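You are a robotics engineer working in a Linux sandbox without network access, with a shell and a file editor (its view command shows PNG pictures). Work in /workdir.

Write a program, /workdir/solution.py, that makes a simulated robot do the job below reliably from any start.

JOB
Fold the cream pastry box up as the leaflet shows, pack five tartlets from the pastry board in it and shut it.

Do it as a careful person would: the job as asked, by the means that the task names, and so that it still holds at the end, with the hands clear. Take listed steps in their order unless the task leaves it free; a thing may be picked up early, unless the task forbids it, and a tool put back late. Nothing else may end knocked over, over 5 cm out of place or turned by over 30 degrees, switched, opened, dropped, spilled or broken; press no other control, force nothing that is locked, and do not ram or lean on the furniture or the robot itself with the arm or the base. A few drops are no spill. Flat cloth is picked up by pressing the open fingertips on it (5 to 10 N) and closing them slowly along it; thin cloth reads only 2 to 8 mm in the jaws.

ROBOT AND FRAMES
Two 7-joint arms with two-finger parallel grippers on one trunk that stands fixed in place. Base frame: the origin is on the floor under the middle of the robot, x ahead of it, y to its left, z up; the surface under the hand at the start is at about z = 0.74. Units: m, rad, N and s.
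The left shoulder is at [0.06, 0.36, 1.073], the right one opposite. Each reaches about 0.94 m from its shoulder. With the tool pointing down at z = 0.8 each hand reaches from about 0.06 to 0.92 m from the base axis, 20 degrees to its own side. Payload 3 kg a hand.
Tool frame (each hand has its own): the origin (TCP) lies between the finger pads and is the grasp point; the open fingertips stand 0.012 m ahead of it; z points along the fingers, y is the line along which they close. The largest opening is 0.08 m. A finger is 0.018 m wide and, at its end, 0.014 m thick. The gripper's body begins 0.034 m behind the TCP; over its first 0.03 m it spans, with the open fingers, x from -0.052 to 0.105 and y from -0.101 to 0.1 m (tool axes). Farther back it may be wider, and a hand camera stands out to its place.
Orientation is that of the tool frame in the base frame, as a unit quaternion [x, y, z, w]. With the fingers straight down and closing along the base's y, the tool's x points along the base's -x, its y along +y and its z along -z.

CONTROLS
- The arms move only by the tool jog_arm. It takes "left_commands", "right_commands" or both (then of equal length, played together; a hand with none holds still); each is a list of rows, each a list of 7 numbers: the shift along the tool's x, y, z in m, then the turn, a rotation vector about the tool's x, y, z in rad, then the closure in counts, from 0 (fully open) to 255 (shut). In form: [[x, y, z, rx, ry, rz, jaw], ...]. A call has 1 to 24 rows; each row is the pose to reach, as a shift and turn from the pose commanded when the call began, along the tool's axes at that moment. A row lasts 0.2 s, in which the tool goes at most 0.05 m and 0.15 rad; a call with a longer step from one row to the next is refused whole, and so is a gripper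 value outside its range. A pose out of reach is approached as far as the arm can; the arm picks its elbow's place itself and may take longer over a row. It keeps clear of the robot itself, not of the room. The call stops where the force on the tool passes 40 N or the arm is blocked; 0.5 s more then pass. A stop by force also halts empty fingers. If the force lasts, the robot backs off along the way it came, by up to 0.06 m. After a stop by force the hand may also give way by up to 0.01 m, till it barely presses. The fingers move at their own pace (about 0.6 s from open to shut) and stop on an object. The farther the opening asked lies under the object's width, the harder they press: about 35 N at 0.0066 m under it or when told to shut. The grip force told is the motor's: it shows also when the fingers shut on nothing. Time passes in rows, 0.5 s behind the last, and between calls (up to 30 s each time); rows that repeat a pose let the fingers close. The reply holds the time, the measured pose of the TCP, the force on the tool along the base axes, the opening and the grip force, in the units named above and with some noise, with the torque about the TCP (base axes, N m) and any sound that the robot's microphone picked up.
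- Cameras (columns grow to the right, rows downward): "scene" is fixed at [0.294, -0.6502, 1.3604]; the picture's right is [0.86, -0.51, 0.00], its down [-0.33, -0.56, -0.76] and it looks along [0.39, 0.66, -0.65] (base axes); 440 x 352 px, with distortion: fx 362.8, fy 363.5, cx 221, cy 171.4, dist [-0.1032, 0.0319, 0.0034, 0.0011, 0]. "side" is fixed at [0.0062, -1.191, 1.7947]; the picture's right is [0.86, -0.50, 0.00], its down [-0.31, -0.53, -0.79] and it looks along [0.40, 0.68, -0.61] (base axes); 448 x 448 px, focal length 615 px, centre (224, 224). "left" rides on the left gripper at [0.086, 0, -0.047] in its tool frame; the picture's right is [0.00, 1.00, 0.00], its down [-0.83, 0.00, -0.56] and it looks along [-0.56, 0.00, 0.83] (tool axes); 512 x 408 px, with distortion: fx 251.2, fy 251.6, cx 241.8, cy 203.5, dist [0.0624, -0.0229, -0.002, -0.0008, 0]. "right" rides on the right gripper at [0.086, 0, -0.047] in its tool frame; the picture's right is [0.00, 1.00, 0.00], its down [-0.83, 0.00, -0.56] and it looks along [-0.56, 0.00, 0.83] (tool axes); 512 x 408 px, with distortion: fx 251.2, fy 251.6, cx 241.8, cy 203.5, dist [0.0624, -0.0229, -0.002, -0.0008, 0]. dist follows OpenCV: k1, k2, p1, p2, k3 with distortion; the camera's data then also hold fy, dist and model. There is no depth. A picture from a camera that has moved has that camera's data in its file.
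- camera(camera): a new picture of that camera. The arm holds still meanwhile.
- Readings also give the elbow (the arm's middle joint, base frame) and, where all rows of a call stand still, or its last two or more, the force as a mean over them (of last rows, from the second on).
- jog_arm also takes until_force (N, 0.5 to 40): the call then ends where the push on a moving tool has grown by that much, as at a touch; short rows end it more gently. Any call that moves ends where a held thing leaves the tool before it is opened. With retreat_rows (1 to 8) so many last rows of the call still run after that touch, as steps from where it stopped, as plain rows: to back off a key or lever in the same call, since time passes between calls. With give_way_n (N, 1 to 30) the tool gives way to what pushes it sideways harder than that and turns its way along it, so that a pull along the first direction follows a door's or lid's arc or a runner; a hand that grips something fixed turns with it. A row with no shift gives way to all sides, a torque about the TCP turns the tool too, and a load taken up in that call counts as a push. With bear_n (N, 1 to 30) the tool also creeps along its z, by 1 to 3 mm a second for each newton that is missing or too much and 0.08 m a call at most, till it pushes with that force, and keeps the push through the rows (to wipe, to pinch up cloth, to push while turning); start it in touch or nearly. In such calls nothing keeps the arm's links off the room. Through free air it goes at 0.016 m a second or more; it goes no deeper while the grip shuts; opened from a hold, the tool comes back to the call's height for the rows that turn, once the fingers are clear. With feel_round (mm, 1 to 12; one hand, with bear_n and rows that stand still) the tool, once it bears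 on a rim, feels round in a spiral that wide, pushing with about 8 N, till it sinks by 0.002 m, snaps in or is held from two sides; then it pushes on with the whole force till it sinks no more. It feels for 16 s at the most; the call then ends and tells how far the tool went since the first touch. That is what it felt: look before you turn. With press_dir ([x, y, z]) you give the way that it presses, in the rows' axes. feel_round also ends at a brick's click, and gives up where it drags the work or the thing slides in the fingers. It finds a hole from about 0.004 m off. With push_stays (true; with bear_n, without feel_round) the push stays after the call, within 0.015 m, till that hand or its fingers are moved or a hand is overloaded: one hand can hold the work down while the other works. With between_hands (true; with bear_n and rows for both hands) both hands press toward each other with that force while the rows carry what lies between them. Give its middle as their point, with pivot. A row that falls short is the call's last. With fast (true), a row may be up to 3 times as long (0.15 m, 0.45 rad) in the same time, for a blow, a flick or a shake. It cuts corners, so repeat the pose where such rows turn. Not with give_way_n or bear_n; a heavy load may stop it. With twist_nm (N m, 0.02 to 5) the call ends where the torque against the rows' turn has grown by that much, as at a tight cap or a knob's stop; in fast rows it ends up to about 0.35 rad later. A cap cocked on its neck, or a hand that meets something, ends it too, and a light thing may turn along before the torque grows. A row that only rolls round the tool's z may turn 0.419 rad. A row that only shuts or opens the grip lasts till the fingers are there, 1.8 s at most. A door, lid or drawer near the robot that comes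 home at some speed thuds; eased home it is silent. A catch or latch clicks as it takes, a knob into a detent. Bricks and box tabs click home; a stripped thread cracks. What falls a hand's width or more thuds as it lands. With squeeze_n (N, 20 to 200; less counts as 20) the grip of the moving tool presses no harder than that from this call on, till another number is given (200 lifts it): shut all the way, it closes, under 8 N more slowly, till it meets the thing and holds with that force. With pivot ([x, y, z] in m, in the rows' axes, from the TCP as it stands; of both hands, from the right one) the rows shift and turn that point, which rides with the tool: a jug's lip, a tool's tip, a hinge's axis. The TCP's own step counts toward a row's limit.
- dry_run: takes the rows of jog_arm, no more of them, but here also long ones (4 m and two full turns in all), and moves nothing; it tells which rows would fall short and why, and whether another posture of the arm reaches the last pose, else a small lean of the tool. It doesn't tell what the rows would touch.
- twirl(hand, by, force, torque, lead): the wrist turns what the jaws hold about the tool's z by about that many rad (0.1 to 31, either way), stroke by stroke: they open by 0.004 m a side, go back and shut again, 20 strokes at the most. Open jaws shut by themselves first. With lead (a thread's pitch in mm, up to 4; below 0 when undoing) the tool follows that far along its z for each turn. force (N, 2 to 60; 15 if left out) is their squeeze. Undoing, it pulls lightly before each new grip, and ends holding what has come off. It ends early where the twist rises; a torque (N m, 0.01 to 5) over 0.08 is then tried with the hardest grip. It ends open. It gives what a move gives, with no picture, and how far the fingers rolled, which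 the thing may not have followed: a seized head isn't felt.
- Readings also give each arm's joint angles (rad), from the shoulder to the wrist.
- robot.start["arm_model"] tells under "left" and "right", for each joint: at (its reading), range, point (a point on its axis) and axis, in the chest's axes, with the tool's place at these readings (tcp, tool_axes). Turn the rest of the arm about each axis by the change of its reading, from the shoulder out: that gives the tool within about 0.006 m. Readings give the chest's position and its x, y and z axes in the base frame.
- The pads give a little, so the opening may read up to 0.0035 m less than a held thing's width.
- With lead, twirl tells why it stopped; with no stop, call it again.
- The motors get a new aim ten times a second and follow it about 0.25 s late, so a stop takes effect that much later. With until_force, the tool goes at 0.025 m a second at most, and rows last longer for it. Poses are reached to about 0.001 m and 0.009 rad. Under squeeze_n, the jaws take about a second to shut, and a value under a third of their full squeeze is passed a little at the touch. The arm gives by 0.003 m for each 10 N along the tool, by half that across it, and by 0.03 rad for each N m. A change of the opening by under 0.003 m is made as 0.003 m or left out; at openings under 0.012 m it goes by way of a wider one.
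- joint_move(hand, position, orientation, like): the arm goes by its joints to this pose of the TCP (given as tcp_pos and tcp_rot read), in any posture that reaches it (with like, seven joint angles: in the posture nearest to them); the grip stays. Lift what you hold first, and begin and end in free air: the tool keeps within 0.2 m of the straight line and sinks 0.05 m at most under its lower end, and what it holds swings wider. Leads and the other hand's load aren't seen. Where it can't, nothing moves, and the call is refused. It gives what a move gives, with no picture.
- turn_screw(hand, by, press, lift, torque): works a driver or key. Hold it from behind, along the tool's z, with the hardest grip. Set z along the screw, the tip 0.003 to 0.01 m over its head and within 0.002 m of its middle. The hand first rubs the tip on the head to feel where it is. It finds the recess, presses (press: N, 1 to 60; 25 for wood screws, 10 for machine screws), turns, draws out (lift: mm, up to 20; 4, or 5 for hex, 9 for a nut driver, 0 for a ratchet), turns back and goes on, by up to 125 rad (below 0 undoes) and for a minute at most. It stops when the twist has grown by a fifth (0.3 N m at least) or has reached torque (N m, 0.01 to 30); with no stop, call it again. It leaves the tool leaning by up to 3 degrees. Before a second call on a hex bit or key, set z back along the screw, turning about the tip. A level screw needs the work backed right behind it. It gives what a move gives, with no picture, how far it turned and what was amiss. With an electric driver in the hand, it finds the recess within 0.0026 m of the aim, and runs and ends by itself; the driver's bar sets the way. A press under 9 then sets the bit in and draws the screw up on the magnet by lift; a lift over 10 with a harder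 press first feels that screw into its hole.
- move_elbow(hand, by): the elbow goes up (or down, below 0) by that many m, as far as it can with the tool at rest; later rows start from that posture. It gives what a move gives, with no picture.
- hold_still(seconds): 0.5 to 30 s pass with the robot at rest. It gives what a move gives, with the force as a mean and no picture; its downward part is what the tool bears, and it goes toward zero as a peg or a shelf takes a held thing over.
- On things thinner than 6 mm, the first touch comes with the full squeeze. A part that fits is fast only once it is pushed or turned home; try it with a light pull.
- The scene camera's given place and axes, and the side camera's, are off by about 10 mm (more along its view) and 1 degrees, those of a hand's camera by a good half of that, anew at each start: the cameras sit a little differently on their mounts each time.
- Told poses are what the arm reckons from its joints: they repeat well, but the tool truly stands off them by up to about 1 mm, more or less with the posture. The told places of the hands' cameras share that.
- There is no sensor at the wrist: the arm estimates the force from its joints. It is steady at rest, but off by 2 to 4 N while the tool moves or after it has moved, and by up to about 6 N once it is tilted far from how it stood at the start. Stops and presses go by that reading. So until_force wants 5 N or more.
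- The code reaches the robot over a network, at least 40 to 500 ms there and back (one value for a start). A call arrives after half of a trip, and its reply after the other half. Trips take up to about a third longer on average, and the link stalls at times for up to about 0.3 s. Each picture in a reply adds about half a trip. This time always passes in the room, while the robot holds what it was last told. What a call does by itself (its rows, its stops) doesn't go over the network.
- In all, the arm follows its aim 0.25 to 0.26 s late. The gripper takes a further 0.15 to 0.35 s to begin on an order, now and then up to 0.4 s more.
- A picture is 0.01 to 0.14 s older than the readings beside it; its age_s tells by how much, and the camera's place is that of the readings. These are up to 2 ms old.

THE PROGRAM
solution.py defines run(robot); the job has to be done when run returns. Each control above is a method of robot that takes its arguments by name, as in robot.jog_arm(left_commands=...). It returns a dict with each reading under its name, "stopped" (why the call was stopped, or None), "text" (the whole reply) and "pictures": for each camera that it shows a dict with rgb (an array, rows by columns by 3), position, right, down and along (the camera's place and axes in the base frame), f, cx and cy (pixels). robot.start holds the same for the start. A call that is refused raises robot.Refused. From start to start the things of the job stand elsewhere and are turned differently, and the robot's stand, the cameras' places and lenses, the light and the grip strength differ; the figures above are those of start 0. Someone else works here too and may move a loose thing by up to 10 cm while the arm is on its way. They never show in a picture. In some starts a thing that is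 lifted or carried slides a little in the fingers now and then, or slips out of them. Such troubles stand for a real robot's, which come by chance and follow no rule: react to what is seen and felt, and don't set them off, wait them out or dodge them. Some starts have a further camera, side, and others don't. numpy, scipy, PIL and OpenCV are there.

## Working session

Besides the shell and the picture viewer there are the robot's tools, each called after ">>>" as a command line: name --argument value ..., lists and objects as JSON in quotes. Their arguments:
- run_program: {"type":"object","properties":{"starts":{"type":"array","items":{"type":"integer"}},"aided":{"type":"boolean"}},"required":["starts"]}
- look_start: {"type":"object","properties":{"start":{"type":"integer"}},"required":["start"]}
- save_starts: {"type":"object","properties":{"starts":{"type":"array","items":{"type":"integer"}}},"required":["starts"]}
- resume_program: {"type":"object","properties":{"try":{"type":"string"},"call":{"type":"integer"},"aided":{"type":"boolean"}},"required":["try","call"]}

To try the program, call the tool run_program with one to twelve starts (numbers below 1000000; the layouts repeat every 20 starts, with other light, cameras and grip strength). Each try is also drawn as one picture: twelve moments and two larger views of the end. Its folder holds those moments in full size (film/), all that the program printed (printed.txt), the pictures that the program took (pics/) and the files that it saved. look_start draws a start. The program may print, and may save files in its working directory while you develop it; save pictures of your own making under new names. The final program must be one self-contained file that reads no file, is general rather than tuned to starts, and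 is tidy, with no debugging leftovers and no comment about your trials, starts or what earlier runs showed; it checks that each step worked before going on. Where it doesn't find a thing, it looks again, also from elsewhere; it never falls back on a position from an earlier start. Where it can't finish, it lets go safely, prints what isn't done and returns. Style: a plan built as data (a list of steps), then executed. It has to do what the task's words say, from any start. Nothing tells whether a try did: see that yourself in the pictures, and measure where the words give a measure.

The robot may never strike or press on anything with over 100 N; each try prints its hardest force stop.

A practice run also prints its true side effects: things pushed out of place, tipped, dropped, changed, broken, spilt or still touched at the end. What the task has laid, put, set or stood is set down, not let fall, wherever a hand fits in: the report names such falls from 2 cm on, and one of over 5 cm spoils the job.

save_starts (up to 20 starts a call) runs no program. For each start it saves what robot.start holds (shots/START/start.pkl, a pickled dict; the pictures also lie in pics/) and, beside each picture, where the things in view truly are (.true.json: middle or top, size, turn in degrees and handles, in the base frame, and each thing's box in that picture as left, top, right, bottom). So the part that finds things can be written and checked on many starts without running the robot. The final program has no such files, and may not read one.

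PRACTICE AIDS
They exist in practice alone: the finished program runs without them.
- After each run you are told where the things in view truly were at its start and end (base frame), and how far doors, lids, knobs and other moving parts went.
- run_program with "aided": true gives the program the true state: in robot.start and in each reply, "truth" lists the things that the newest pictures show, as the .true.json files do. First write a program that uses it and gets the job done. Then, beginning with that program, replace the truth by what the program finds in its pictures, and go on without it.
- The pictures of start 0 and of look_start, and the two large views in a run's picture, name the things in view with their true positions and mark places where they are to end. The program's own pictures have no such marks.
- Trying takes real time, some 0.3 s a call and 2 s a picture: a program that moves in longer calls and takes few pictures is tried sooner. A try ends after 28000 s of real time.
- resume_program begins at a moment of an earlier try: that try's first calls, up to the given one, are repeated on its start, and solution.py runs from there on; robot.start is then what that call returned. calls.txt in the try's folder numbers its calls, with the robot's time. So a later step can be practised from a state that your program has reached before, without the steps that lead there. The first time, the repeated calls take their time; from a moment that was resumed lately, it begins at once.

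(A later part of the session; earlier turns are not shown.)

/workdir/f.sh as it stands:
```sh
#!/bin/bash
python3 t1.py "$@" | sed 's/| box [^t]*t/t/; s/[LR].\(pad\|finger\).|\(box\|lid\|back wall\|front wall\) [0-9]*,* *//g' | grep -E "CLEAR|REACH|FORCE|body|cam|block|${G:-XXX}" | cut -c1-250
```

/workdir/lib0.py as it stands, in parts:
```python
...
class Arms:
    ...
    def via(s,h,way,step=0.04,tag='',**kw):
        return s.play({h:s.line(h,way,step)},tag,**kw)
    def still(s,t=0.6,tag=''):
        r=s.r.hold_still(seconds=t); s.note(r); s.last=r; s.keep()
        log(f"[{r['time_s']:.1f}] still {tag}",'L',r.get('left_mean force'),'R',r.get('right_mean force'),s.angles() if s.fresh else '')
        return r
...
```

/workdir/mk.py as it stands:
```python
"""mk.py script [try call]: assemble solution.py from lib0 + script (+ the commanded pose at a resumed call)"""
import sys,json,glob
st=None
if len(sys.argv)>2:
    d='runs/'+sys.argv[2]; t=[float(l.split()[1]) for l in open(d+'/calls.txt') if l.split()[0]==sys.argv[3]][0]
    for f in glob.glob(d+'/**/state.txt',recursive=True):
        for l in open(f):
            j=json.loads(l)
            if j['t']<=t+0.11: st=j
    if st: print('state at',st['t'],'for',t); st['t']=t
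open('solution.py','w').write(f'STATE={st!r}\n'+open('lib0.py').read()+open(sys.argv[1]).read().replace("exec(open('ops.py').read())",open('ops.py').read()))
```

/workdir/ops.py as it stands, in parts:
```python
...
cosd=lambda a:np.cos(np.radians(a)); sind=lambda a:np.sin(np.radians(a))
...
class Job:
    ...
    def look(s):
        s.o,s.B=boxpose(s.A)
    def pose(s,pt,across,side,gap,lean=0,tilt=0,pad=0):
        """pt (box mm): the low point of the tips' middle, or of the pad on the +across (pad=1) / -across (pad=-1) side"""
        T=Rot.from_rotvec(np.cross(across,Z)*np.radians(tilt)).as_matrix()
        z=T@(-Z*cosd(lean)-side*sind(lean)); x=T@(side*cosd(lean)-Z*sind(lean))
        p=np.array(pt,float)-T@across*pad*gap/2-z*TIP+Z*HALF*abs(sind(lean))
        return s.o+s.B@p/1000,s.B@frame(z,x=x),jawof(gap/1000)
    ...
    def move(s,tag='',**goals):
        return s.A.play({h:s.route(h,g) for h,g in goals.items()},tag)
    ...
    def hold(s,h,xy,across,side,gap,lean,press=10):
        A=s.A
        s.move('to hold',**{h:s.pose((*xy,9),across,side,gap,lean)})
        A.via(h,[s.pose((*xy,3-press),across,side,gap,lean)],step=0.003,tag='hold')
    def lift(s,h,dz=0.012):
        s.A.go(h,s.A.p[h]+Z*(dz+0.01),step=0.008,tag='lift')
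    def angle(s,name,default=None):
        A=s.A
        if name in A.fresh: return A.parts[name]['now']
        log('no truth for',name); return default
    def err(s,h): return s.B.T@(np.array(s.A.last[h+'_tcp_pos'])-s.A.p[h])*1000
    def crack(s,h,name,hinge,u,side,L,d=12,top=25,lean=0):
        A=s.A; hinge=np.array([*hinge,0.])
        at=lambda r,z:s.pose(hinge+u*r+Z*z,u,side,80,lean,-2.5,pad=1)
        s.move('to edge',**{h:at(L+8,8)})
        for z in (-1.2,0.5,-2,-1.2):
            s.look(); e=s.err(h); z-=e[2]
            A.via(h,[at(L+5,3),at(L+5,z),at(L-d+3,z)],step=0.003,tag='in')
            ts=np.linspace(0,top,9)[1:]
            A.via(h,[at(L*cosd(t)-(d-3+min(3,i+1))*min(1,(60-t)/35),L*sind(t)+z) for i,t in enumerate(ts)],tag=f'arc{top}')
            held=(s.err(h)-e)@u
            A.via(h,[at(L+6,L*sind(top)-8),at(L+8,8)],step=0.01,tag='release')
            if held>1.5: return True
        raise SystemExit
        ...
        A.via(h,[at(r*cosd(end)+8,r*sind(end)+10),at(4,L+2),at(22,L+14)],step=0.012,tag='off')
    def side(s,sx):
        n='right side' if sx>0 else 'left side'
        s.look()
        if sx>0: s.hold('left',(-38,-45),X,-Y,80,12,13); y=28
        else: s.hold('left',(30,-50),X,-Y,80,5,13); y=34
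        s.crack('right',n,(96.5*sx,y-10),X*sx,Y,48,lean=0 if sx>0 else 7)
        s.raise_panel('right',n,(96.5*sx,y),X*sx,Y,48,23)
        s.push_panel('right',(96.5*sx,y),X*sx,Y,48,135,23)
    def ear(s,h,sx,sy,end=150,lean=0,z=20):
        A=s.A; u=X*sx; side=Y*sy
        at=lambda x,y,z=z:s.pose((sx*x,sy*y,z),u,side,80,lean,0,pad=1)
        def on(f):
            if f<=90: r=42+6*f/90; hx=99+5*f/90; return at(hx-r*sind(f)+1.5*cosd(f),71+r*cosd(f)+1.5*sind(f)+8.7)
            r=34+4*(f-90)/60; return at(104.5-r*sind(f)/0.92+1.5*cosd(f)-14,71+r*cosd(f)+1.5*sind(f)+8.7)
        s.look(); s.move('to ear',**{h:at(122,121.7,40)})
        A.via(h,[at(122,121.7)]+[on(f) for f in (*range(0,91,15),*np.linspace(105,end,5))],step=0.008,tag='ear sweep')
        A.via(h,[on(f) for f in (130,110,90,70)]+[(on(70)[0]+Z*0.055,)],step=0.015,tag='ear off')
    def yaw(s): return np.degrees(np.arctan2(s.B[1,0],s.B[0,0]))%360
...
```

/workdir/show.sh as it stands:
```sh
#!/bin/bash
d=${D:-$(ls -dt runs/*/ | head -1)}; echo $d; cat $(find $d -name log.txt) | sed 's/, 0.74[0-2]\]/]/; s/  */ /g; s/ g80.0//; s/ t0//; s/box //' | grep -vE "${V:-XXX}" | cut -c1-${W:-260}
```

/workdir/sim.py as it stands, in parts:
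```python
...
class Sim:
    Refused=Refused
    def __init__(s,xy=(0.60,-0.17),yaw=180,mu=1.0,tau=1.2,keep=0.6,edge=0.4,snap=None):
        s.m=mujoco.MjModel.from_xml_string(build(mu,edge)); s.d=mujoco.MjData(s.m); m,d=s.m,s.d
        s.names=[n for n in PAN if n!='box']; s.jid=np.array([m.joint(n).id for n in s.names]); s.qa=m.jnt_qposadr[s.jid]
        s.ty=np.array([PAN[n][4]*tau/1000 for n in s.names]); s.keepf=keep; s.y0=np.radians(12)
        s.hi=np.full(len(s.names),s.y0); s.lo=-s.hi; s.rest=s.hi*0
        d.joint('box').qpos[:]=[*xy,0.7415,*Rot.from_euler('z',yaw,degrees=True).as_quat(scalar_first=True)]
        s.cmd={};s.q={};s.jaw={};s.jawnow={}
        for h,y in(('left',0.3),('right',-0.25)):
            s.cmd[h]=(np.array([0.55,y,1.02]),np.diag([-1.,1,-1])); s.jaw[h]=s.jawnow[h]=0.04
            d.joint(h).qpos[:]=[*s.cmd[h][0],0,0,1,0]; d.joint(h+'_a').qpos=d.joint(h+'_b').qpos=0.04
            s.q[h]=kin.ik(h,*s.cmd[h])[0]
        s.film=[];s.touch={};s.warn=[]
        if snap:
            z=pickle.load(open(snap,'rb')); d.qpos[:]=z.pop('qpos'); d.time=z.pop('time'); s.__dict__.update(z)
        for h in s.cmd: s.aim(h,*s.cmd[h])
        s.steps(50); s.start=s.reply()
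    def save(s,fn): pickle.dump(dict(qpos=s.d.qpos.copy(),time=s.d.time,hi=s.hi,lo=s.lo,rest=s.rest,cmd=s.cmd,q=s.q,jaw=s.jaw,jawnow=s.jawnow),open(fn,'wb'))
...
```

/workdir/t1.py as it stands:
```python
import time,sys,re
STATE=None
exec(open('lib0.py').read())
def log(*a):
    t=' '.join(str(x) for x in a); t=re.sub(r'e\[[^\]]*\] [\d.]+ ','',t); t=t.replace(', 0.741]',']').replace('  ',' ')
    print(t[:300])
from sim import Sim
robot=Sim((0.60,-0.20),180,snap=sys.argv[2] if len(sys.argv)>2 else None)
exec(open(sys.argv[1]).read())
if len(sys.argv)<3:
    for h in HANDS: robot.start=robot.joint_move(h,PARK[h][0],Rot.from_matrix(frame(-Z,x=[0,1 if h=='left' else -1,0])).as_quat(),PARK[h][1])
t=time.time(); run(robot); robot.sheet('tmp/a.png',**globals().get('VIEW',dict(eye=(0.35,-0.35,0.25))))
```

```bash
cd /workdir && V="to hold|lift|to ear|regrip" ./show.sh
```

```text
runs/020_start0/
state restored
[39.3] hold l: e[ 1.8 -0.1 13.1] 0.4 F[-8. 6.5 24. ] | [0.605, -0.207] 179.0 
[41.7] to edge r: e[-0.2 0.9 -0.5] 0.1 F[0.4 1.1 1.4] | [0.605, -0.207] 179.0 
[44.4] in r: e[-4.1 -0.3 0.8] 0.8 F[-10.9 -4.1 8.3] | [0.61, -0.207] 180.0 
[46.6] arc25 r: e[-4.7 -0.4 -1.4] 0.6 F[-12.2 -3.5 2.3] | [0.613, -0.206] -180.0 RS=22
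[48.0] release r: e[-0.3 -0. 0.4] 0.3 F[0.8 1.1 0.4] | [0.613, -0.206] -180.0 RS=5
[51.3] in r: e[-4.9 -0.1 -0.7] 0.5 F[-11.7 -1.1 2.2] | [0.614, -0.205] -179.0 RS=6
[53.5] arc50 r: e[-2. 0.2 -0.6] 0.2 F[-3.6 0.6 -1. ] | [0.617, -0.204] -178.0 RS=46
[56.8] push135 r: e[-1.1 0.4 0.6] 0.2 F[-4.3 2. 2.5] | [0.617, -0.205] -178.0 RS=133
[58.6] off r: e[-0.4 0.5 0.3] 0.4 F[0.3 2.1 0.9] | [0.617, -0.205] -178.0 RS=66
[61.5] r: e[-0.9 -0. 0.1] 0.4 F[-0.7 0.9 1.7] | [0.613, -0.205] -178.0 RS=66
[65.8] hold l: e[ 1.7 -0.6 13.1] 0.2 F[-6.6 7. 25.2] | [0.614, -0.206] -178.0 RS=66
[67.8] to edge r: e[-0.3 0.2 1.8] 0.5 F[-0.4 -0.4 1.7] | [0.614, -0.206] -178.0 RS=66
[70.4] in r: e[ 5.9 -2.2 4.1] 1.3 F[16.1 -1.2 2.4] | [0.612, -0.207] -179.0 LS=2 RS=66
[72.7] arc25 r: e[-0.1 0.3 1.5] 0.5 F[1.2 1.6 1.7] | [0.611, -0.208] -179.0 RS=66
[74.1] release r: e[-0.5 0.3 1.3] 0.5 F[0.2 0.4 0.7] | [0.611, -0.208] -179.0 RS=66
[76.9] in r: e[ 6. -2.5 4.5] 1.4 F[15.9 -0.9 1.6] | [0.61, -0.209] 180.0 LS=4 RS=66
[79.2] arc25 r: e[-0.8 -0.2 1.1] 0.4 F[0.1 0. 1.4] | [0.61, -0.209] 180.0 RS=66
[80.6] release r: e[-0.2 0.1 1. ] 0.3 F[-1.7 1. 1. ] | [0.61, -0.209] 180.0 RS=66
[83.4] in r: e[ 5.5 -2.5 4.1] 1.3 F[15.8 -1.7 4. ] | [0.608, -0.209] 179.0 LS=2 RS=66
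[85.7] arc25 r: e[-0.8 0.3 1.5] 0.5 F[-0.8 0.3 0.1] | [0.608, -0.209] 179.0 RS=66
[87.1] release r: e[-0.2 0.6 1.7] 0.5 F[-0.7 1.4 0.1] | [0.608, -0.209] 179.0 RS=66
[89.7] in r: e[ 5.5 -2.6 3.7] 1.2 F[18.4 -0.8 0.1] | [0.606, -0.21] 178.0 LS=1 RS=66
[92.0] arc25 r: e[ 5.4 -4.1 5.2] 1.6 F[16.4 -3.7 2.9] | [0.605, -0.21] 178.0 LS=29 RS=66
[93.4] release r: e[-0.7 0.4 1.9] 0.4 F[0. 1.5 1.3] | [0.606, -0.21] 178.0 LS=10 RS=66
[97.4] in r: e[ 4.4 -0.7 2.8] 1.0 F[12.1 2.7 1.2] | [0.606, -0.21] 178.0 LS=13 RS=66
[99.7] arc50 r: e[ 1.9 -1.3 1.8] 0.8 F[5.3 0. 2.3] | [0.605, -0.21] 178.0 LS=50 RS=66
[102.9] push135 r: e[0.4 0.2 1.3] 0.9 F[2.4 2.5 4.1] | [0.605, -0.21] 178.0 LS=132 RS=66
[105.5] off r: e[-0.3 0.2 1. ] 0.5 F[-0.2 0.9 1.1] | [0.606, -0.21] 178.0 LS=66 RS=66
[109.3] r: e[0. 0.6 0.7] 0.3 F[-1.1 0.5 0.2] | [0.607, -0.208] 178.0 LS=66 RS=66
[113.2] hold l: e[ 1.1 -0.9 7. ] 0.4 F[-6.1 2.9 14.2] | [0.607, -0.208] 178.0 LS=66 RS=66
[120.8] ear sweep r: e[0.3 0.1 1.3] 0.3 F[-0.1 -0.2 2.4] | [0.608, -0.208] 178.0 LS=66 RBE=149 RS=63
[123.3] ear off r: e[-0.3 -0.1 1. ] 0.4 F[ 1. -0.1 -0.1] | [0.608, -0.208] 178.0 RBE=76
[130.7] ear sweep r: e[-0. -0.1 1.3] 0.4 F[-0.5 0.6 0.3] | [0.608, -0.208] 178.0 LBE=148 LS=62 RBE=76
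[133.1] ear off r: e[-0.7 -0.1 1.1] 0.4 F[-0.7 0.5 1. ] | [0.608, -0.208] 178.0 LBE=76 RBE=76
[134.8] l: e[0.7 0.1 0. ] 0.2 F[ 0.7 -0.5 -0.2] r: e[-0. -0.1 1. ] 0.5 F[ 0.3 -0.5 -0.4] g80.0 | [0.607, -0.208] 178.0 LBE=76 RBE=76
[137.8] hold r: e[ 1.2 -0.8 6.9] 0.2 F[-2.5 -1.1 15.6] | [0.608, -0.208] 178.0 LBE=76 RBE=76
[144.7] ear sweep l: e[1. 0.4 0.6] 0.2 F[0.5 2.5 0.7] | [0.608, -0.208] 178.0 LBE=76 RBE=76 RFE=148 RS=64
[147.1] ear off l: e[0.3 0.4 0.4] 0.2 F[-2.3 0. 0.1] | [0.608, -0.208] 178.0 LBE=76 RBE=76 RFE=75
[154.4] ear sweep l: e[0.4 0.4 0.2] 0.1 F[-1.4 2.7 -0.9] | [0.608, -0.208] 178.0 LBE=76 LFE=148 LS=58 RBE=76
[156.8] ear off l: e[0.4 0.5 0. ] 0.1 F[-1. 1.3 0.6] | [0.608, -0.208] 178.0 LBE=76 LFE=74 RBE=76 RFE=75
[158.3] l: e[0.1 0.2 0.4] 0.2 F[1.9 0.1 0. ] | [0.608, -0.208] 178.0 LBE=76 RBE=76
```

```bash
cd /workdir && cp e.py tmp/e_sides_ears.py
grep -E " (67.8|158.3) s" runs/020_start0/calls.txt; cat > e.py <<'E'
exec(open('ops.py').read())
def run(robot):
    J=Job(robot); A=J.A; global log; L0=log; h='right'
    log=lambda *a:L0(*a) if any('stop' in str(x) or 'reach' in str(x) for x in a) else None
    L=48;u=-X
    for d,zp,lean,w in((8,-1.5,7,-2.5),(8,-4,7,-2.5),(12,-4,7,-2.5),(12,-1.5,7,-2.5),(8,-1.5,7,-4),(8,-4,20,-2.5),(12,-4,20,-2.5),(6,-3,7,-2.5),(8,-3,7,-1.8),(10,-3,7,-2.5),(8,-4,7,-2.5),(8,0,7,-2.5)):
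        J.look(); at=lambda r,z:J.pose(np.array([-96.5,24,0])+u*r+Z*z,u,Y,80,lean,w,pad=1)
        A.via(h,[at(L+8,8)]); e=J.err(h); z=zp-e[2]; o=[]; r0=J.angle('left side',0)
        A.via(h,[at(L+4,3),at(L+3,max(z,-1.5-e[2])),at(L-d,z)],step=0.003); o+=[J.angle('left side',0),np.round(J.err(h)-e,1),A.last['right_ft_force'][0]]
        for t in (4,10):
            A.via(h,[at(L*cosd(t)-d,L*sind(t)-e[2]-d*.2)],step=0.002); o+=[J.angle('left side',0),A.last['right_ft_force'][0]]
        A.via(h,[at(L+8,8)],step=0.006)
        L0((d,zp,lean,w),r0,*o)
E
python3 mk.py e.py 020_start0 $(grep " 67.8 s" runs/020_start0/calls.txt | cut -d' ' -f1)
```

```text
33 67.8 s jog_arm
70 158.3 s jog_arm
state at 67.8 for 67.8
```

>>> resume_program --try "020_start0" --call 33 --aided true

```text
start 0: the program ran to its end; ended at 156 s after 60 calls; force stops 0; side effects: tart box is still touched; picture: runs/021_start0/film.png
truly, at the start (base frame, m): cream pastry box middle [0.665, -0.058, 0.741], turned 169.0 degrees; tartlet middle [0.637, 0.191, 0.761], turned -83.0 degrees; cream pastry box inside top [0.665, -0.059, 0.743], turned 169.0 degrees; tartlet middle [0.717, 0.164, 0.761], turned -58.0 degrees; tartlet middle [0.557, 0.217, 0.761], turned -108.0 degrees; tartlet middle [0.702, 0.253, 0.761], turned -8.0 degrees; tartlet middle [0.622, 0.28, 0.761], turned -33.0 degrees; cream pastry box back wall middle [0.646, -0.154, 0.741], turned to -0.0 degrees (shut 90.0, open 0.0); cream pastry box right back ear middle [0.528, -0.131, 0.741], turned to 0.0 degrees (shut 90.0, open 0.0); cream pastry box right lid wing middle [0.52, -0.228, 0.741], turned to 0.0 degrees (shut 90.0, open 0.0); cream pastry box lid middle [0.629, -0.246, 0.741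], turned to 0.0 degrees (shut 90.0, open 0.0); cream pastry box right side middle [0.546, -0.035, 0.741], turned to 0.0 degrees (shut 90.0, open 0.0); cream pastry box lid flap middle [0.612, -0.333, 0.741], turned to 0.0 degrees (shut 90.0, open 0.0); cream pastry box left back ear middle [0.765, -0.176, 0.741], turned to 0.0 degrees (shut 90.0, open 0.0); cream pastry box left lid wing middle [0.736, -0.269, 0.741], turned to 0.0 degrees (shut 90.0, open 0.0); cream pastry box left side middle [0.783, -0.081, 0.741], turned to 0.0 degrees (shut 90.0, open 0.0)
truly, at the end (base frame, m): cream pastry box middle [0.596, -0.211, 0.741], turned 174.0 degrees; tartlet middle [0.637, 0.191, 0.761], turned -83.0 degrees; cream pastry box inside top [0.596, -0.213, 0.743], turned 174.0 degrees; tartlet middle [0.717, 0.164, 0.761], turned -58.0 degrees; tartlet middle [0.557, 0.217, 0.761], turned -108.0 degrees; tartlet middle [0.702, 0.253, 0.761], turned -8.0 degrees; tartlet middle [0.622, 0.28, 0.761], turned -33.0 degrees; cream pastry box left side middle [0.716, -0.223, 0.742], turned to 0.0 degrees (shut 90.0, open 0.0); cream pastry box front wall middle [0.606, -0.113, 0.742], turned to 0.0 degrees (shut 90.0, open 0.0); cream pastry box left back ear middle [0.706, -0.321, 0.742], turned to 0.0 degrees (shut 90.0, open 0.0); cream pastry box wall top middle [0.609, -0.086, 0.742], turned to 0.0 degrees (shut 90.0, open 0.0); cream pastry box right front ear middle [0.501, -0.101, 0.763], turned to 0.0 degrees (shut 90.0, open 0.0); cream pastry box right side middle [0.49, -0.2, 0.764], turned to 66.3 degrees (shut 90.0, open 0.0); cream pastry box inner wall middle [0.612, -0.059, 0.742], turned to -0.0 degrees (shut 90.0, open 0.0); cream pastry box left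 front ear middle [0.726, -0.124, 0.742], turned to 0.0 degrees (shut 90.0, open 0.0); cream pastry box back wall middle [0.586, -0.309, 0.742], turned to 0.0 degrees (shut 90.0, open 0.0)
truly, parts that move: cream pastry box back wall turns from 90 (shut) to 0 (open) degrees: -0 at the start, -0 to -0 on the way, 0 at the end; cream pastry box right back ear turns from 90 (shut) to 0 (open) degrees: 0 at the start, 0 to 0 on the way, 0 at the end; cream pastry box right lid wing turns from 90 (shut) to 0 (open) degrees: 0 at the start, 0 to 0 on the way, -0 at the end; cream pastry box lid turns from 90 (shut) to 0 (open) degrees: 0 at the start, 0 to 0 on the way, -0 at the end; cream pastry box right side turns from 90 (shut) to 0 (open) degrees: 0 at the start, 0 to 133.1 on the way, 66.3 at the end; cream pastry box lid flap turns from 90 (shut) to 0 (open) degrees: 0 at the start, 0 to 0 on the way, 0 at the end; cream pastry box left back ear turns from 90 (shut) to 0 (open) degrees: 0 at the start, 0 to 0 on the way, 0 at the end; cream pastry box left lid wing turns from 90 (shut) to 0 (open) degrees: 0 at the start, 0 to 0 on the way, 0 at the end
```

```bash
cd /workdir && V="no truth" ./show.sh
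```

```text
runs/021_start0/
state restored
(8, -1.5, 7, -2.5) 0.0 0.8 [-5.4 3. 1.9] 15.6 3.7 13.4 10.0 15.0
(8, -4, 7, -2.5) 0.2 0.6 [-6.4 1.6 4. ] 15.8 4.1 14.8 9.3 13.4
(12, -4, 7, -2.5) 0.2 1.0 [-6.7 3.5 4.1] 17.6 3.9 15.7 0.0 1.7
(12, -1.5, 7, -2.5) 0.0 0.7 [-6.1 3.4 1.8] 17.5 3.2 17.5 0.0 0.3
(8, -1.5, 7, -4) 0.0 0.9 [-5.7 2.1 2.1] 15.7 4.2 15.9 10.5 14.2
(8, -4, 20, -2.5) 0.1 0.3 [-6.1 2.2 4.2] 14.8 5.1 14.8 10.6 14.9
(12, -4, 20, -2.5) 0.0 0.6 [-7.2 3.4 4.1] 19.7 3.8 17.1 9.4 15.4
(6, -3, 7, -2.5) 0.5 0.7 [-4.1 -0.2 2.9] 14.0 4.1 14.0 10.6 13.2
(8, -3, 7, -1.8) 0.0 0.9 [-6. 0.7 4.1] 14.8 3.7 13.7 8.8 12.8
(10, -3, 7, -2.5) 0.3 0.9 [-6. 2.6 3.1] 18.6 3.9 16.6 9.6 15.8
(8, -4, 7, -2.5) 0.5 0.9 [-6.2 1. 3.9] 15.4 5.1 15.1 11.0 13.8
(8, 0, 7, -2.5) 0.0 3.5 [-5.6 1.4 2.6] 16.1 5.3 16.2 11.2 15.7
```

```bash
cd /workdir
cat > e.py <<'E'
exec(open('ops.py').read())
def run(robot):
    J=Job(robot); A=J.A; h='right'; r=40
    at=lambda r,z:J.pose(np.array([96.5,28,0])+X*r+Z*z,X,Y,80,23,-2.5,pad=1)
    for t in (145,155,165,175,182):
        A.via(h,[at(r*cosd(t)+1.5*sind(t),1.5+r*sind(t)-1.5*cosd(t))],step=0.003,tag=f'push{t}')
    A.via(h,[at(r*cosd(t)+1.5*sind(t),1.5+r*sind(t)-1.5*cosd(t)) for t in (160,140,120)]+[at(4,50),at(22,62)],step=0.012,tag='off')
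E
python3 mk.py e.py 020_start0 $(grep " 56.8 s" runs/020_start0/calls.txt | cut -d' ' -f1); grep " 56.8 s" runs/020_start0/calls.txt
```

```text
state at 56.8 for 56.8
27 56.8 s jog_arm
```

>>> resume_program --try "020_start0" --call 27 --aided true

```text
start 0: the program ran to its end; ended at 66 s after 6 calls; force stops 0; side effects: tart box is still touched; picture: runs/022_start0/film.png
truly, at the start (base frame, m): cream pastry box middle [0.665, -0.058, 0.741], turned 169.0 degrees; tartlet middle [0.637, 0.191, 0.761], turned -83.0 degrees; cream pastry box inside top [0.665, -0.059, 0.743], turned 169.0 degrees; tartlet middle [0.717, 0.164, 0.761], turned -58.0 degrees; tartlet middle [0.557, 0.217, 0.761], turned -108.0 degrees; tartlet middle [0.702, 0.253, 0.761], turned -8.0 degrees; tartlet middle [0.622, 0.28, 0.761], turned -33.0 degrees; cream pastry box back wall middle [0.646, -0.154, 0.741], turned to -0.0 degrees (shut 90.0, open 0.0); cream pastry box right back ear middle [0.528, -0.131, 0.741], turned to 0.0 degrees (shut 90.0, open 0.0); cream pastry box right lid wing middle [0.52, -0.228, 0.741], turned to 0.0 degrees (shut 90.0, open 0.0); cream pastry box lid middle [0.629, -0.246, 0.741], turned to 0.0 degrees (shut 90.0, open 0.0); cream pastry box right side middle [0.546, -0.035, 0.741], turned to 0.0 degrees (shut 90.0, open 0.0); cream pastry box lid flap middle [0.612, -0.333, 0.741], turned to 0.0 degrees (shut 90.0, open 0.0); cream pastry box left back ear middle [0.765, -0.176, 0.741], turned to 0.0 degrees (shut 90.0, open 0.0); cream pastry box left lid wing middle [0.736, -0.269, 0.741], turned to 0.0 degrees (shut 90.0, open 0.0); cream pastry box left side middle [0.783, -0.081, 0.741], turned to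 0.0 degrees (shut 90.0, open 0.0)
truly, at the end (base frame, m): cream pastry box middle [0.617, -0.205, 0.741], turned -178.0 degrees; tartlet middle [0.637, 0.191, 0.761], turned -83.0 degrees; cream pastry box inside top [0.617, -0.206, 0.743], turned -178.0 degrees; tartlet middle [0.717, 0.164, 0.761], turned -58.0 degrees; tartlet middle [0.557, 0.217, 0.761], turned -108.0 degrees; tartlet middle [0.702, 0.253, 0.761], turned -8.0 degrees; tartlet middle [0.622, 0.28, 0.761], turned -33.0 degrees; cream pastry box right side middle [0.52, -0.208, 0.766], turned to 90.5 degrees (shut 90.0, open 0.0); cream pastry box front wall middle [0.614, -0.106, 0.742], turned to 0.0 degrees (shut 90.0, open 0.0); cream pastry box right back ear middle [0.506, -0.299, 0.766], turned to -39.9 degrees (shut 90.0, open 0.0); cream pastry box wall top middle [0.613, -0.079, 0.742], turned to 0.0 degrees (shut 90.0, open 0.0); cream pastry box left side middle [0.737, -0.201, 0.742], turned to 0.0 degrees (shut 90.0, open 0.0); cream pastry box left front ear middle [0.734, -0.101, 0.742], turned to 0.0 degrees (shut 90.0, open 0.0); cream pastry box inner wall middle [0.612, -0.052, 0.742], turned to 0.0 degrees (shut 90.0, open 0.0); cream pastry box back wall middle [0.62, -0.303, 0.741], turned to -0.0 degrees (shut 90.0, open 0.0); cream pastry box right front ear middle [0.499, -0.115, 0.766], turned to -39.9 degrees (shut 90.0, open 0.0)
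truly, parts that move: cream pastry box back wall turns from 90 (shut) to 0 (open) degrees: -0 at the start, -0 to -0 on the way, -0 at the end; cream pastry box right back ear turns from 90 (shut) to 0 (open) degrees: 0 at the start, -78.9 to 0 on the way, -39.9 at the end; cream pastry box right lid wing turns from 90 (shut) to 0 (open) degrees: 0 at the start, 0 to 0 on the way, -0 at the end; cream pastry box lid turns from 90 (shut) to 0 (open) degrees: 0 at the start, 0 to 0 on the way, 0 at the end; cream pastry box right side turns from 90 (shut) to 0 (open) degrees: 0 at the start, 0 to 161.7 on the way, 90.5 at the end; cream pastry box lid flap turns from 90 (shut) to 0 (open) degrees: 0 at the start, 0 to 0 on the way, 0 at the end; cream pastry box left back ear turns from 90 (shut) to 0 (open) degrees: 0 at the start, 0 to 0 on the way, 0 at the end; cream pastry box left lid wing turns from 90 (shut) to 0 (open) degrees: 0 at the start, 0 to 0 on the way, 0 at the end
```

```bash
cd /workdir && V="no truth" ./show.sh
```

```text
runs/022_start0/
state restored
[58.0] push145 r: e[-3.4 0.6 1.8] 0.5 F[-8.3 2.2 6.3] | [0.617, -0.205] -178.0 RBE=-8 RFE=-8 RS=139
[59.2] push155 r: e[-3.9 0.6 3.6] 1.0 F[-12.5 2.5 11. ] | [0.617, -0.205] -178.0 RBE=-25 RFE=-25 RS=146
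[60.5] push165 r: e[-3.3 1. 4.9] 1.2 F[-10.5 2.8 13.4] | [0.617, -0.205] -178.0 RBE=-55 RFE=-55 RS=155
[61.7] push175 r: e[-3. 0.7 7.9] 1.2 F[-10. 0.8 21.4] | [0.617, -0.205] -178.0 RBE=-78 RFE=-78 RS=161
[62.8] push182 r: e[-2.9 0.6 11.7] 1.9 F[-11. 0. 29.9] | [0.617, -0.205] -178.0 RBE=-79 RFE=-79 RS=162
[65.6] off r: e[-0.2 -0.5 0.2] 0.4 F[0.8 0.5 2.6] | [0.617, -0.205] -178.0 RBE=-40 RFE=-40 RS=90
```

```bash
cd /workdir && cat > e.py <<'E'
exec(open('ops.py').read())
def run(robot):
    J=Job(robot); A=J.A; h='right'; r=39
    at=lambda r,z:J.pose(np.array([96.5,28,0])+X*r+Z*z,X,Y,80,23,-2.5,pad=1)
    on=lambda t:at(r*cosd(t)+1.5*sind(t),1.5+r*sind(t)-1.5*cosd(t))
    for t in (2,5,20,30):
        A.via(h,[on(t) for t in (110,125,135)],step=0.012,tag='on')
        A.still(t); 
        A.via(h,[on(120),on(100),at(14,32),at(30,32)],step=0.012,tag=f'off after {t}')
    A.still(20); A.via(h,[at(31,32)],tag='later')
E
python3 mk.py e.py 020_start0 27
```

```text
state at 56.8 for 56.8
```

>>> resume_program --try "020_start0" --call 27 --aided true

```text
start 0: the program ran to its end; ended at 153 s after 14 calls; force stops 0; side effects: tart box is still touched; picture: runs/023_start0/film.png
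truly, at the start (base frame, m): cream pastry box middle [0.665, -0.058, 0.741], turned 169.0 degrees; tartlet middle [0.637, 0.191, 0.761], turned -83.0 degrees; cream pastry box inside top [0.665, -0.059, 0.743], turned 169.0 degrees; tartlet middle [0.717, 0.164, 0.761], turned -58.0 degrees; tartlet middle [0.557, 0.217, 0.761], turned -108.0 degrees; tartlet middle [0.702, 0.253, 0.761], turned -8.0 degrees; tartlet middle [0.622, 0.28, 0.761], turned -33.0 degrees; cream pastry box back wall middle [0.646, -0.154, 0.741], turned to -0.0 degrees (shut 90.0, open 0.0); cream pastry box right back ear middle [0.528, -0.131, 0.741], turned to 0.0 degrees (shut 90.0, open 0.0); cream pastry box right lid wing middle [0.52, -0.228, 0.741], turned to 0.0 degrees (shut 90.0, open 0.0); cream pastry box lid middle [0.629, -0.246, 0.741], turned to 0.0 degrees (shut 90.0, open 0.0); cream pastry box right side middle [0.546, -0.035, 0.741], turned to 0.0 degrees (shut 90.0, open 0.0); cream pastry box lid flap middle [0.612, -0.333, 0.741], turned to 0.0 degrees (shut 90.0, open 0.0); cream pastry box left back ear middle [0.765, -0.176, 0.741], turned to 0.0 degrees (shut 90.0, open 0.0); cream pastry box left lid wing middle [0.736, -0.269, 0.741], turned to 0.0 degrees (shut 90.0, open 0.0); cream pastry box left side middle [0.783, -0.081, 0.741], turned to 0.0 degrees (shut 90.0, open 0.0)
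truly, at the end (base frame, m): cream pastry box middle [0.616, -0.205, 0.741], turned -178.0 degrees; tartlet middle [0.637, 0.191, 0.761], turned -83.0 degrees; cream pastry box inside top [0.616, -0.207, 0.743], turned -178.0 degrees; tartlet middle [0.557, 0.217, 0.761], turned -108.0 degrees; tartlet middle [0.702, 0.253, 0.761], turned -8.0 degrees; tartlet middle [0.622, 0.28, 0.761], turned -33.0 degrees; cream pastry box right side middle [0.515, -0.208, 0.765], turned to 79.6 degrees (shut 90.0, open 0.0); cream pastry box front wall middle [0.613, -0.107, 0.741], turned to 0.0 degrees (shut 90.0, open 0.0); cream pastry box right back ear middle [0.518, -0.306, 0.765], turned to -0.0 degrees (shut 90.0, open 0.0); cream pastry box wall top middle [0.612, -0.08, 0.742], turned to -0.0 degrees (shut 90.0, open 0.0); cream pastry box left side middle [0.736, -0.202, 0.742], turned to 0.0 degrees (shut 90.0, open 0.0); cream pastry box left front ear middle [0.733, -0.102, 0.742], turned to 0.0 degrees (shut 90.0, open 0.0); cream pastry box inner wall middle [0.611, -0.053, 0.742], turned to -0.0 degrees (shut 90.0, open 0.0); cream pastry box back wall middle [0.618, -0.304, 0.741], turned to 0.0 degrees (shut 90.0, open 0.0); cream pastry box right front ear middle [0.512, -0.108, 0.765], turned to -0.0 degrees (shut 90.0, open 0.0); cream pastry box left back ear middle [0.739, -0.3, 0.742], turned to 0.0 degrees (shut 90.0, open 0.0)
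truly, parts that move: cream pastry box back wall turns from 90 (shut) to 0 (open) degrees: -0 at the start, -0 to -0 on the way, 0 at the end; cream pastry box right back ear turns from 90 (shut) to 0 (open) degrees: 0 at the start, 0 to 0 on the way, -0 at the end; cream pastry box right lid wing turns from 90 (shut) to 0 (open) degrees: 0 at the start, 0 to 0 on the way, 0 at the end; cream pastry box lid turns from 90 (shut) to 0 (open) degrees: 0 at the start, 0 to 0 on the way, -0 at the end; cream pastry box right side turns from 90 (shut) to 0 (open) degrees: 0 at the start, 0 to 134.1 on the way, 79.6 at the end; cream pastry box lid flap turns from 90 (shut) to 0 (open) degrees: 0 at the start, 0 to 0 on the way, 0 at the end; cream pastry box left back ear turns from 90 (shut) to 0 (open) degrees: 0 at the start, 0 to 0 on the way, 0 at the end; cream pastry box left lid wing turns from 90 (shut) to 0 (open) degrees: 0 at the start, 0 to 0 on the way, 0 at the end
```

```bash
cd /workdir && V="no truth" ./show.sh
```

```text
runs/023_start0/
state restored
[58.2] on r: e[-0.8 0.4 0.8] 0.2 F[-3.8 2.7 1.7] | [0.617, -0.205] -178.0 RS=134
[60.8] still L [5.74, 3.18, 20.61] R [-3.71, 2.97, 1.56] [0.617, -0.205] -178.0 RS=134
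[62.9] off after 2 r: e[-0.4 -0. 0.2] 0.4 F[-0.7 2.2 0.4] | [0.617, -0.205] -178.0 RS=75
[64.7] on r: e[-1. 0.3 0.8] 0.2 F[-3.3 2.1 0.8] | [0.617, -0.205] -178.0 RS=134
[70.3] still L [5.37, 3.15, 20.72] R [-2.32, 1.91, 1.23] [0.617, -0.205] -178.0 RS=133
[72.4] off after 5 r: e[-0.1 -0.1 0.3] 0.4 F[1.2 3.2 1.6] | [0.617, -0.205] -178.0 RS=79
[74.2] on r: e[-0.8 0.3 1. ] 0.1 F[-1.6 1. 1.1] | [0.616, -0.205] -178.0 RS=134
[94.8] still L [4.73, 2.91, 20.85] R [-1.36, 1.18, 1.42] [0.616, -0.205] -178.0 RS=134
[96.8] off after 20 r: e[-0.1 0.1 0.3] 0.4 F[-0.2 2.6 1.5] | [0.616, -0.205] -178.0 RS=79
[98.7] on r: e[-0.4 -0. 1.2] 0.1 F[-3.5 1.6 3.1] | [0.616, -0.205] -178.0 RS=134
[129.3] still L [4.09, 2.79, 21.0] R [-2.89, 1.3, 4.0] [0.616, -0.205] -178.0 RS=134
[131.3] off after 30 r: e[ 0.1 -0.2 0.5] 0.4 F[-0.1 2. 0. ] | [0.616, -0.205] -178.0 RS=80
[152.0] still L [2.24, 3.6, 21.53] R [-0.39, 1.88, -0.13] [0.616, -0.205] -178.0 RS=80
[152.8] later r: e[-0.5 -0.1 0.6] 0.4 F[-0.7 1.8 -0.8] | [0.616, -0.205] -178.0 RS=80
```

```bash
cd /workdir
sed -i 's/keep=0.6,/keep=0.65,/' sim.py && python3 - <<'E'
s=open('ops.py').read()
a=s.index('    def crack('); b=s.index('    def side(')
s=s[:a]+'''    def dwell(s,t): s.A.still(t)
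    def seat(s,h,at,u,r,z,give):
        """pad against the edge at r until the arm gives by `give`; returns the depth"""
        A=s.A; e=s.err(h); z-=e[2]; d=give+1
        A.via(h,[at(r+5,max(z,0)+3),at(r+4,z),at(r-d,z-1)],step=0.003,tag='in')
        for k in range(3):
            miss=give-(s.err(h)-e)@u
            if abs(miss)<0.7: break
            d+=miss*1.4; A.via(h,[at(r-d,z-1)],step=0.003,tag='in+')
        return d,e
    def crack(s,h,name,hinge,u,side,L,give=4.3,top=25,lean=0):
        A=s.A; hinge=np.array([*hinge,0.])
        at=lambda r,z:s.pose(hinge+u*r+Z*z,u,side,80,lean,-2.5,pad=1)
        s.move('to edge',**{h:at(L+8,8)})
        for z in (-1.2,-2,0.8,-1.2,-2):
            s.look(); d,e=s.seat(h,at,u,L,z,give)
            A.via(h,[at(L*cosd(t)-d-min(1,t/10),L*sind(t)-e[2]) for t in np.linspace(0,top,int(L/8)+3)[1:]],tag=f'arc{top}')
            held=(s.err(h)-e)@u
            if held>1.2: s.dwell(1)
            A.via(h,[at(L+6,L*sind(top)-8),at(L+8,8)],step=0.01,tag='release')
            if held>1.2: return True
        raise SystemExit
    def raise_panel(s,h,name,hinge,u,side,L,lean=20,give=4,top=50):
        A=s.A; hinge=np.array([*hinge,0.]); s.look(); rest=s.angle(name,8)
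        at=lambda r,z:s.pose(hinge+u*r+Z*z,u,side,80,lean,-2.5,pad=1)
        A.via(h,[at(L+8,8)],tag='regrip'); z=max(2.5,L*sind(rest)-7)
        d,e=s.seat(h,at,u,L*cosd(rest),z,give)
        A.via(h,[at(L*cosd(t)-d*np.clip((60-t)/35,0.25,1),z+L*(sind(t)-sind(rest))-e[2]) for t in np.linspace(rest,top,int(L/8)+3)[1:]],tag=f'arc{top}')
        s.look()
    def push_panel(s,h,hinge,u,side,L,end,lean=20):
        A=s.A; hinge=np.array([*hinge,0.]); r=L-9
        at=lambda r,z:s.pose(hinge+u*r+Z*z,u,side,80,lean,-2.5,pad=1)
        A.via(h,[at(L*cosd(t)+1.5,L*sind(t)-9) if t<=90 else at(r*cosd(t)+1.5*sind(t),1.5+r*sind(t)-1.5*cosd(t)) for t in np.linspace(55,end,int((end-55)/6))],tag=f'push{end}')
        s.dwell(6)
        A.via(h,[at(r*cosd(end)+8,r*sind(end)+10),at(4,L+2),at(22,L+14)],step=0.012,tag='off')
'''+s[b:]
s=s.replace("48,135,23)","48,139,23)").replace("tag='ear sweep')\n","tag='ear sweep'); s.dwell(4)\n").replace("def ear(s,h,sx,sy,end=150","def ear(s,h,sx,sy,end=138")
s=s.replace("hx=99+5*f/90","hx=98+2*f/90").replace("104.5-r*sind(f)/0.92","100.5-r*sind(f)/0.98").replace("at(122,121.7","at(114,121.7")
s+='''    def front_up(s):
        A=s.A; h='left'; s.look()
        s.hold('right',(0,15),X,Y,80,24,10)
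        s.crack(h,'front wall',(0,-74),-Y,X,101,give=3,top=22)
        s.raise_panel(h,'front wall',(0,-74),-Y,X,101,0,give=2.5,top=55); s.dwell(2)
        A.via(h,[s.pose((0,-185,70),-Y,X,80,0,-2.5,pad=1),s.pose((0,-185,100),-Y,X,80,0,-2.5,pad=1)],step=0.012,tag='release')
        at=lambda y,z:s.pose((0,y-8,z-3.5),X,-Y,70,22)
        s.move('turn',**{h:at(-182,75)})
        way=[at(-178,38)]+[at(-74-(92*cosd(t)+1.5*sind(t))-(9 if t<60 else 0)*(60-t)/30,1.5+92*sind(t)) for t in np.linspace(28,90,9)]
        A.via(h,way,step=0.012,tag='wall up')
        A.via(h,[at(-72+41*sind(t)-1.5*cosd(t),51+41*cosd(t)+3.5*t/90) for t in np.linspace(10,95,9)],step=0.008,tag='roll'); s.dwell(4)
        A.via(h,[at(-45,80),at(-80,100),at(-120,105)],step=0.012,tag='off')
    def tuck(s):
        A=s.A; h='left'; s.lift('right'); s.move(right=s.pose((0,125,100),X,Y,80,15)); s.look(); s.hold('right',(0,125),X,Y,80,15,7); s.look()
        at=lambda y,z,g:s.pose((0,y,z),Y,X,g,0,0,pad=1)
        s.move('to tuck',**{h:at(-125,95,20)})
        A.via(h,[at(-120,80,20),at(-95,80,20),at(-70,76,30),at(-52,66,44),at(-42,54,50)],step=0.008,tag='over')
        for y,z,g in((-40,42,37),(-44,30,32),(-50,20,26),(-58,14,18),(-62,12,14),(-64,12,11),(-65,12,9)):
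            A.via(h,[at(y,z,g)]*2,step=0.004,tag=f'tuck{g}')
'''
open('ops.py','w').write(s)
E
cp tmp/e_sides_ears.py e.py; echo "    if hasattr(robot,'save'): robot.save('tmp/ears.pkl')" >> e.py; G="off" ./f.sh e.py; cat > e2.py <<'E'
exec(open('ops.py').read())
VIEW=dict(eye=(0.45,-0.05,0.12),at=(0,-0.07,0.05))
def run(robot):
    J=Job(robot); A=J.A
    J.lift('right'); J.move(right=J.pose((0,15,100),X,Y,80,24),left=J.pose((0,-160,120),-Y,X,80,0))
    J.front_up()
    if hasattr(robot,'save'): robot.save('tmp/frontup.pkl')
    J.tuck()
E
G=. ./f.sh e2.py tmp/ears.pkl | grep -v still | sed 's/ L[BS]E*=[0-9]*//g; s/ RBE=[0-9]*//'
```

```text
[24.1] off r: F[ 0. 0. -0.] g80.0 t0 RS=79 {R.pada|right side 4}
[30.7] hold l: F[-0.9 0.1 32.3] g80.2 t0 RS=78 {L.body|right side 14, }
[32.6] to edge r: F[-0. -0. 0.] g80.0 t0 RS=76 {L.body|right side 14}
[34.7] in r: F[11.3 -0.3 5.3] g80.9 t0 RS=75 {L.body|right side 13, R.fingerb|table 5, R.padb|left side 11, }
[36.8] arc25 r: F[11.8 -1.5 1.5] g80.9 t0 LS=24 RS=75 {L.body|right side 6, R.padb|left side 12}
[38.9] release r: F[-0. -0. 0.] g80.0 t0 LS=8 RS=75 {L.body|right side 2, R.padb|left side 5}
[39.7] regrip r: F[ 0. 0. -0.] g80.0 t0 LS=8 RS=75 {L.body|right side 2}
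[41.8] in r: F[11.1 -0.3 1.2] g80.9 t0 LS=8 RS=74 {L.body|right side 2, R.padb|left side 11}
[43.9] arc50 r: F[ 4.6 -0.6 -0.2] g80.4 t0 LS=50 RS=74 {L.body|right side 2, R.padb|left side 11}
[47.2] push139 r: F[ 5.6 -0.1 6.1] g80.5 t0 LBE=-3 LFE=-3 LS=133 RS=74 {L.body|right side 2, R.padb|left side 8}
[49.9] off r: F[-0. 0. -0.] g80.0 t0 LS=79 RS=74 {L.body|right side 2, R.padb|left side 4}
[51.0] lift l: F[-0. 0. -0.] g80.0 t0 LS=79 RS=79 {L.body|right side 1}
[66.0] ear off r: F[ 0. -0. -0.] g80.0 t0 LS=79 RBE=82 RS=79 WT=1 {R.fingera|right back ear 1, }
[76.1] ear off r: F[-0. -0. -0.] g80.0 t0 LBE=82 LS=79 RBE=81 RS=79 WT=1 {R.fingerb|left back ear 1, }
[90.4] ear off l: F[ 0. 0. -0.] g80.0 t0 LBE=82 LS=79 RBE=82 RFE=82 RS=79 {L.fingerb|right front ear 1, }
[100.5] ear off l: F[-0. 0. -0.] g80.0 t0 LBE=82 LFE=80 LS=79 RBE=82 RFE=82 RS=79 {L.fingera|left front ear 1, L.fingerb|right front ear 0, L.pada|left front ear 0}
[102.9] lift r: F[ 0. 0. -0.] g80.0 t0 LFE=80 RFE=82 RS=79 {}
[106.0] r: F[-0. 0. 0.] g80.0 l: F[-0. 0. -0.] g80.0 t0 LFE=80 RFE=82 RS=79 {}
[107.5] to hold r: F[0. 0. 1.4] g80.0 t0 LFE=80 RFE=82 RS=79 {}
[109.2] hold r: F[ 0.  0. 40.9] g80.0 t0 LFE=80 RFE=82 RS=79 right FORCE 41 row 5 {}
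[110.5] to edge l: F[ 0. -0. 0.] g80.0 t0 LFE=80 RFE=82 RS=79 right FORCE 41 row 0 ..4.. right FORCE 41 row 0 right FORCE 41 row 3 {}
[112.4] in l: F[0. 8.4 5.6] g80.7 t0 LFE=80 RFE=82 RS=79 right FORCE 41 row 0 ..7.. right FORCE 41 row 0 right FORCE 41 row 6 {L.fingera|table 5, L.pada|inner wall 8}
[115.7] arc22 l: F[0. 8.2 0.7] g80.7 t0 FW=13 IW=9 LFE=80 RFE=82 RS=79 WT=10 right FORCE 41 row 0 ..14.. right FORCE 41 row 0 right FORCE 41 row 13 {L.fingera|table 1, L.pada|inner wall 10}
[118.4] release l: F[-0. -0. 0.] g80.0 t0 LFE=80 RFE=82 RS=79 right FORCE 41 row 0 ..6.. right FORCE 41 row 0 right FORCE 41 row 5 {L.pada|inner wall 3}
[119.1] regrip l: F[ 0. 0. -0.] g80.0 t0 LFE=80 RFE=82 RS=79 right FORCE 41 row 0 {}
[121.0] in l: F[0. 7.5 0. ] g80.7 t0 LFE=80 RFE=82 RS=79 right FORCE 41 row 0 ..7.. right FORCE 41 row 0 right FORCE 41 row 6 {L.pada|inner wall 8}
[124.3] arc55 l: F[ 0. 0. -0.] g80.0 t0 FW=6 LFE=80 RFE=82 RS=79 right FORCE 41 row 0 ..14.. right FORCE 41 row 0 right FORCE 41 row 13 {L.pada|inner wall 8}
[127.4] release l: F[-0. 0. -0.] g80.0 t0 FW=6 LFE=80 RFE=82 RS=79 right FORCE 41 row 0 ..8.. right FORCE 41 row 0 right FORCE 41 row 7 {}
[130.7] turn l: F[0. 0. 0.] g70.0 t0 FW=6 LFE=80 RFE=82 RS=79 right FORCE 41 row 0 ..14.. right FORCE 41 row 0 right FORCE 41 row 13 {}
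[135.6] wall up l: F[ 0. 0. -0.] g70.0 t0 FW=6 LFE=80 RFE=82 RS=79 right FORCE 41 row 0 ..22.. right FORCE 41 row 0 right FORCE 41 row 21 {}
[138.1] roll l: F[0. 0. 0.] g70.0 t0 FW=6 LFE=80 RFE=82 RS=79 right FORCE 41 row 0 ..10.. right FORCE 41 row 0 right FORCE 41 row 9 {}
[141.8] off l: F[-0. -0. -0.] g70.0 t0 FW=6 LFE=80 RFE=82 RS=79 right FORCE 41 row 0 ..11.. right FORCE 41 row 0 right FORCE 41 row 10 {}
[142.9] lift r: F[ 0. 0. -0.] g80.0 t0 FW=6 LFE=80 RFE=82 RS=79 {}
[144.8] r: F[-0. -0. 0.] g80.0 t0 FW=6 LFE=80 RFE=82 RS=79 {}
[146.3] to hold r: F[0. 0. 2.1] g80.0 t0 FW=6 LFE=80 RFE=82 RS=79 {}
[147.8] hold r: F[-0.  0.1 34. ] g80.0 t0 FW=6 LFE=80 RFE=82 RS=79 {}
[151.1] to tuck l: F[0. 0. 0.] g20.0 t0 FW=6 LFE=80 RFE=82 RS=79 {}
[154.2] over l: F[0. 0. 0.] g50.0 t0 FW=6 LFE=80 RFE=82 RS=79 {}
[155.7] tuck37 l: F[-0. -0. -0.] g37.0 t0 FW=6 LFE=80 RFE=82 RS=79 {}
[157.2] tuck32 l: F[ 0. 0. -0.] g32.0 t0 FW=6 LFE=80 RFE=82 RS=79 {}
[158.5] tuck26 l: F[ 0. 0. -0.] g26.0 t0 FW=6 LFE=80 RFE=82 RS=79 {}
[159.6] tuck18 l: F[ 0. 0. -0.] g18.0 t0 FW=6 LFE=80 RFE=82 RS=79 {}
[160.5] tuck14 l: F[ 0. 0. -0.] g14.0 t0 FW=6 LFE=80 RFE=82 RS=79 {}
[161.4] tuck11 l: F[0. 0. 0.] g11.0 t0 FW=6 LFE=80 RFE=82 RS=79 {}
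[162.3] tuck9 l: F[-0. 0. 0.] g9.0 t0 FW=6 LFE=80 RFE=82 RS=79 {}
```

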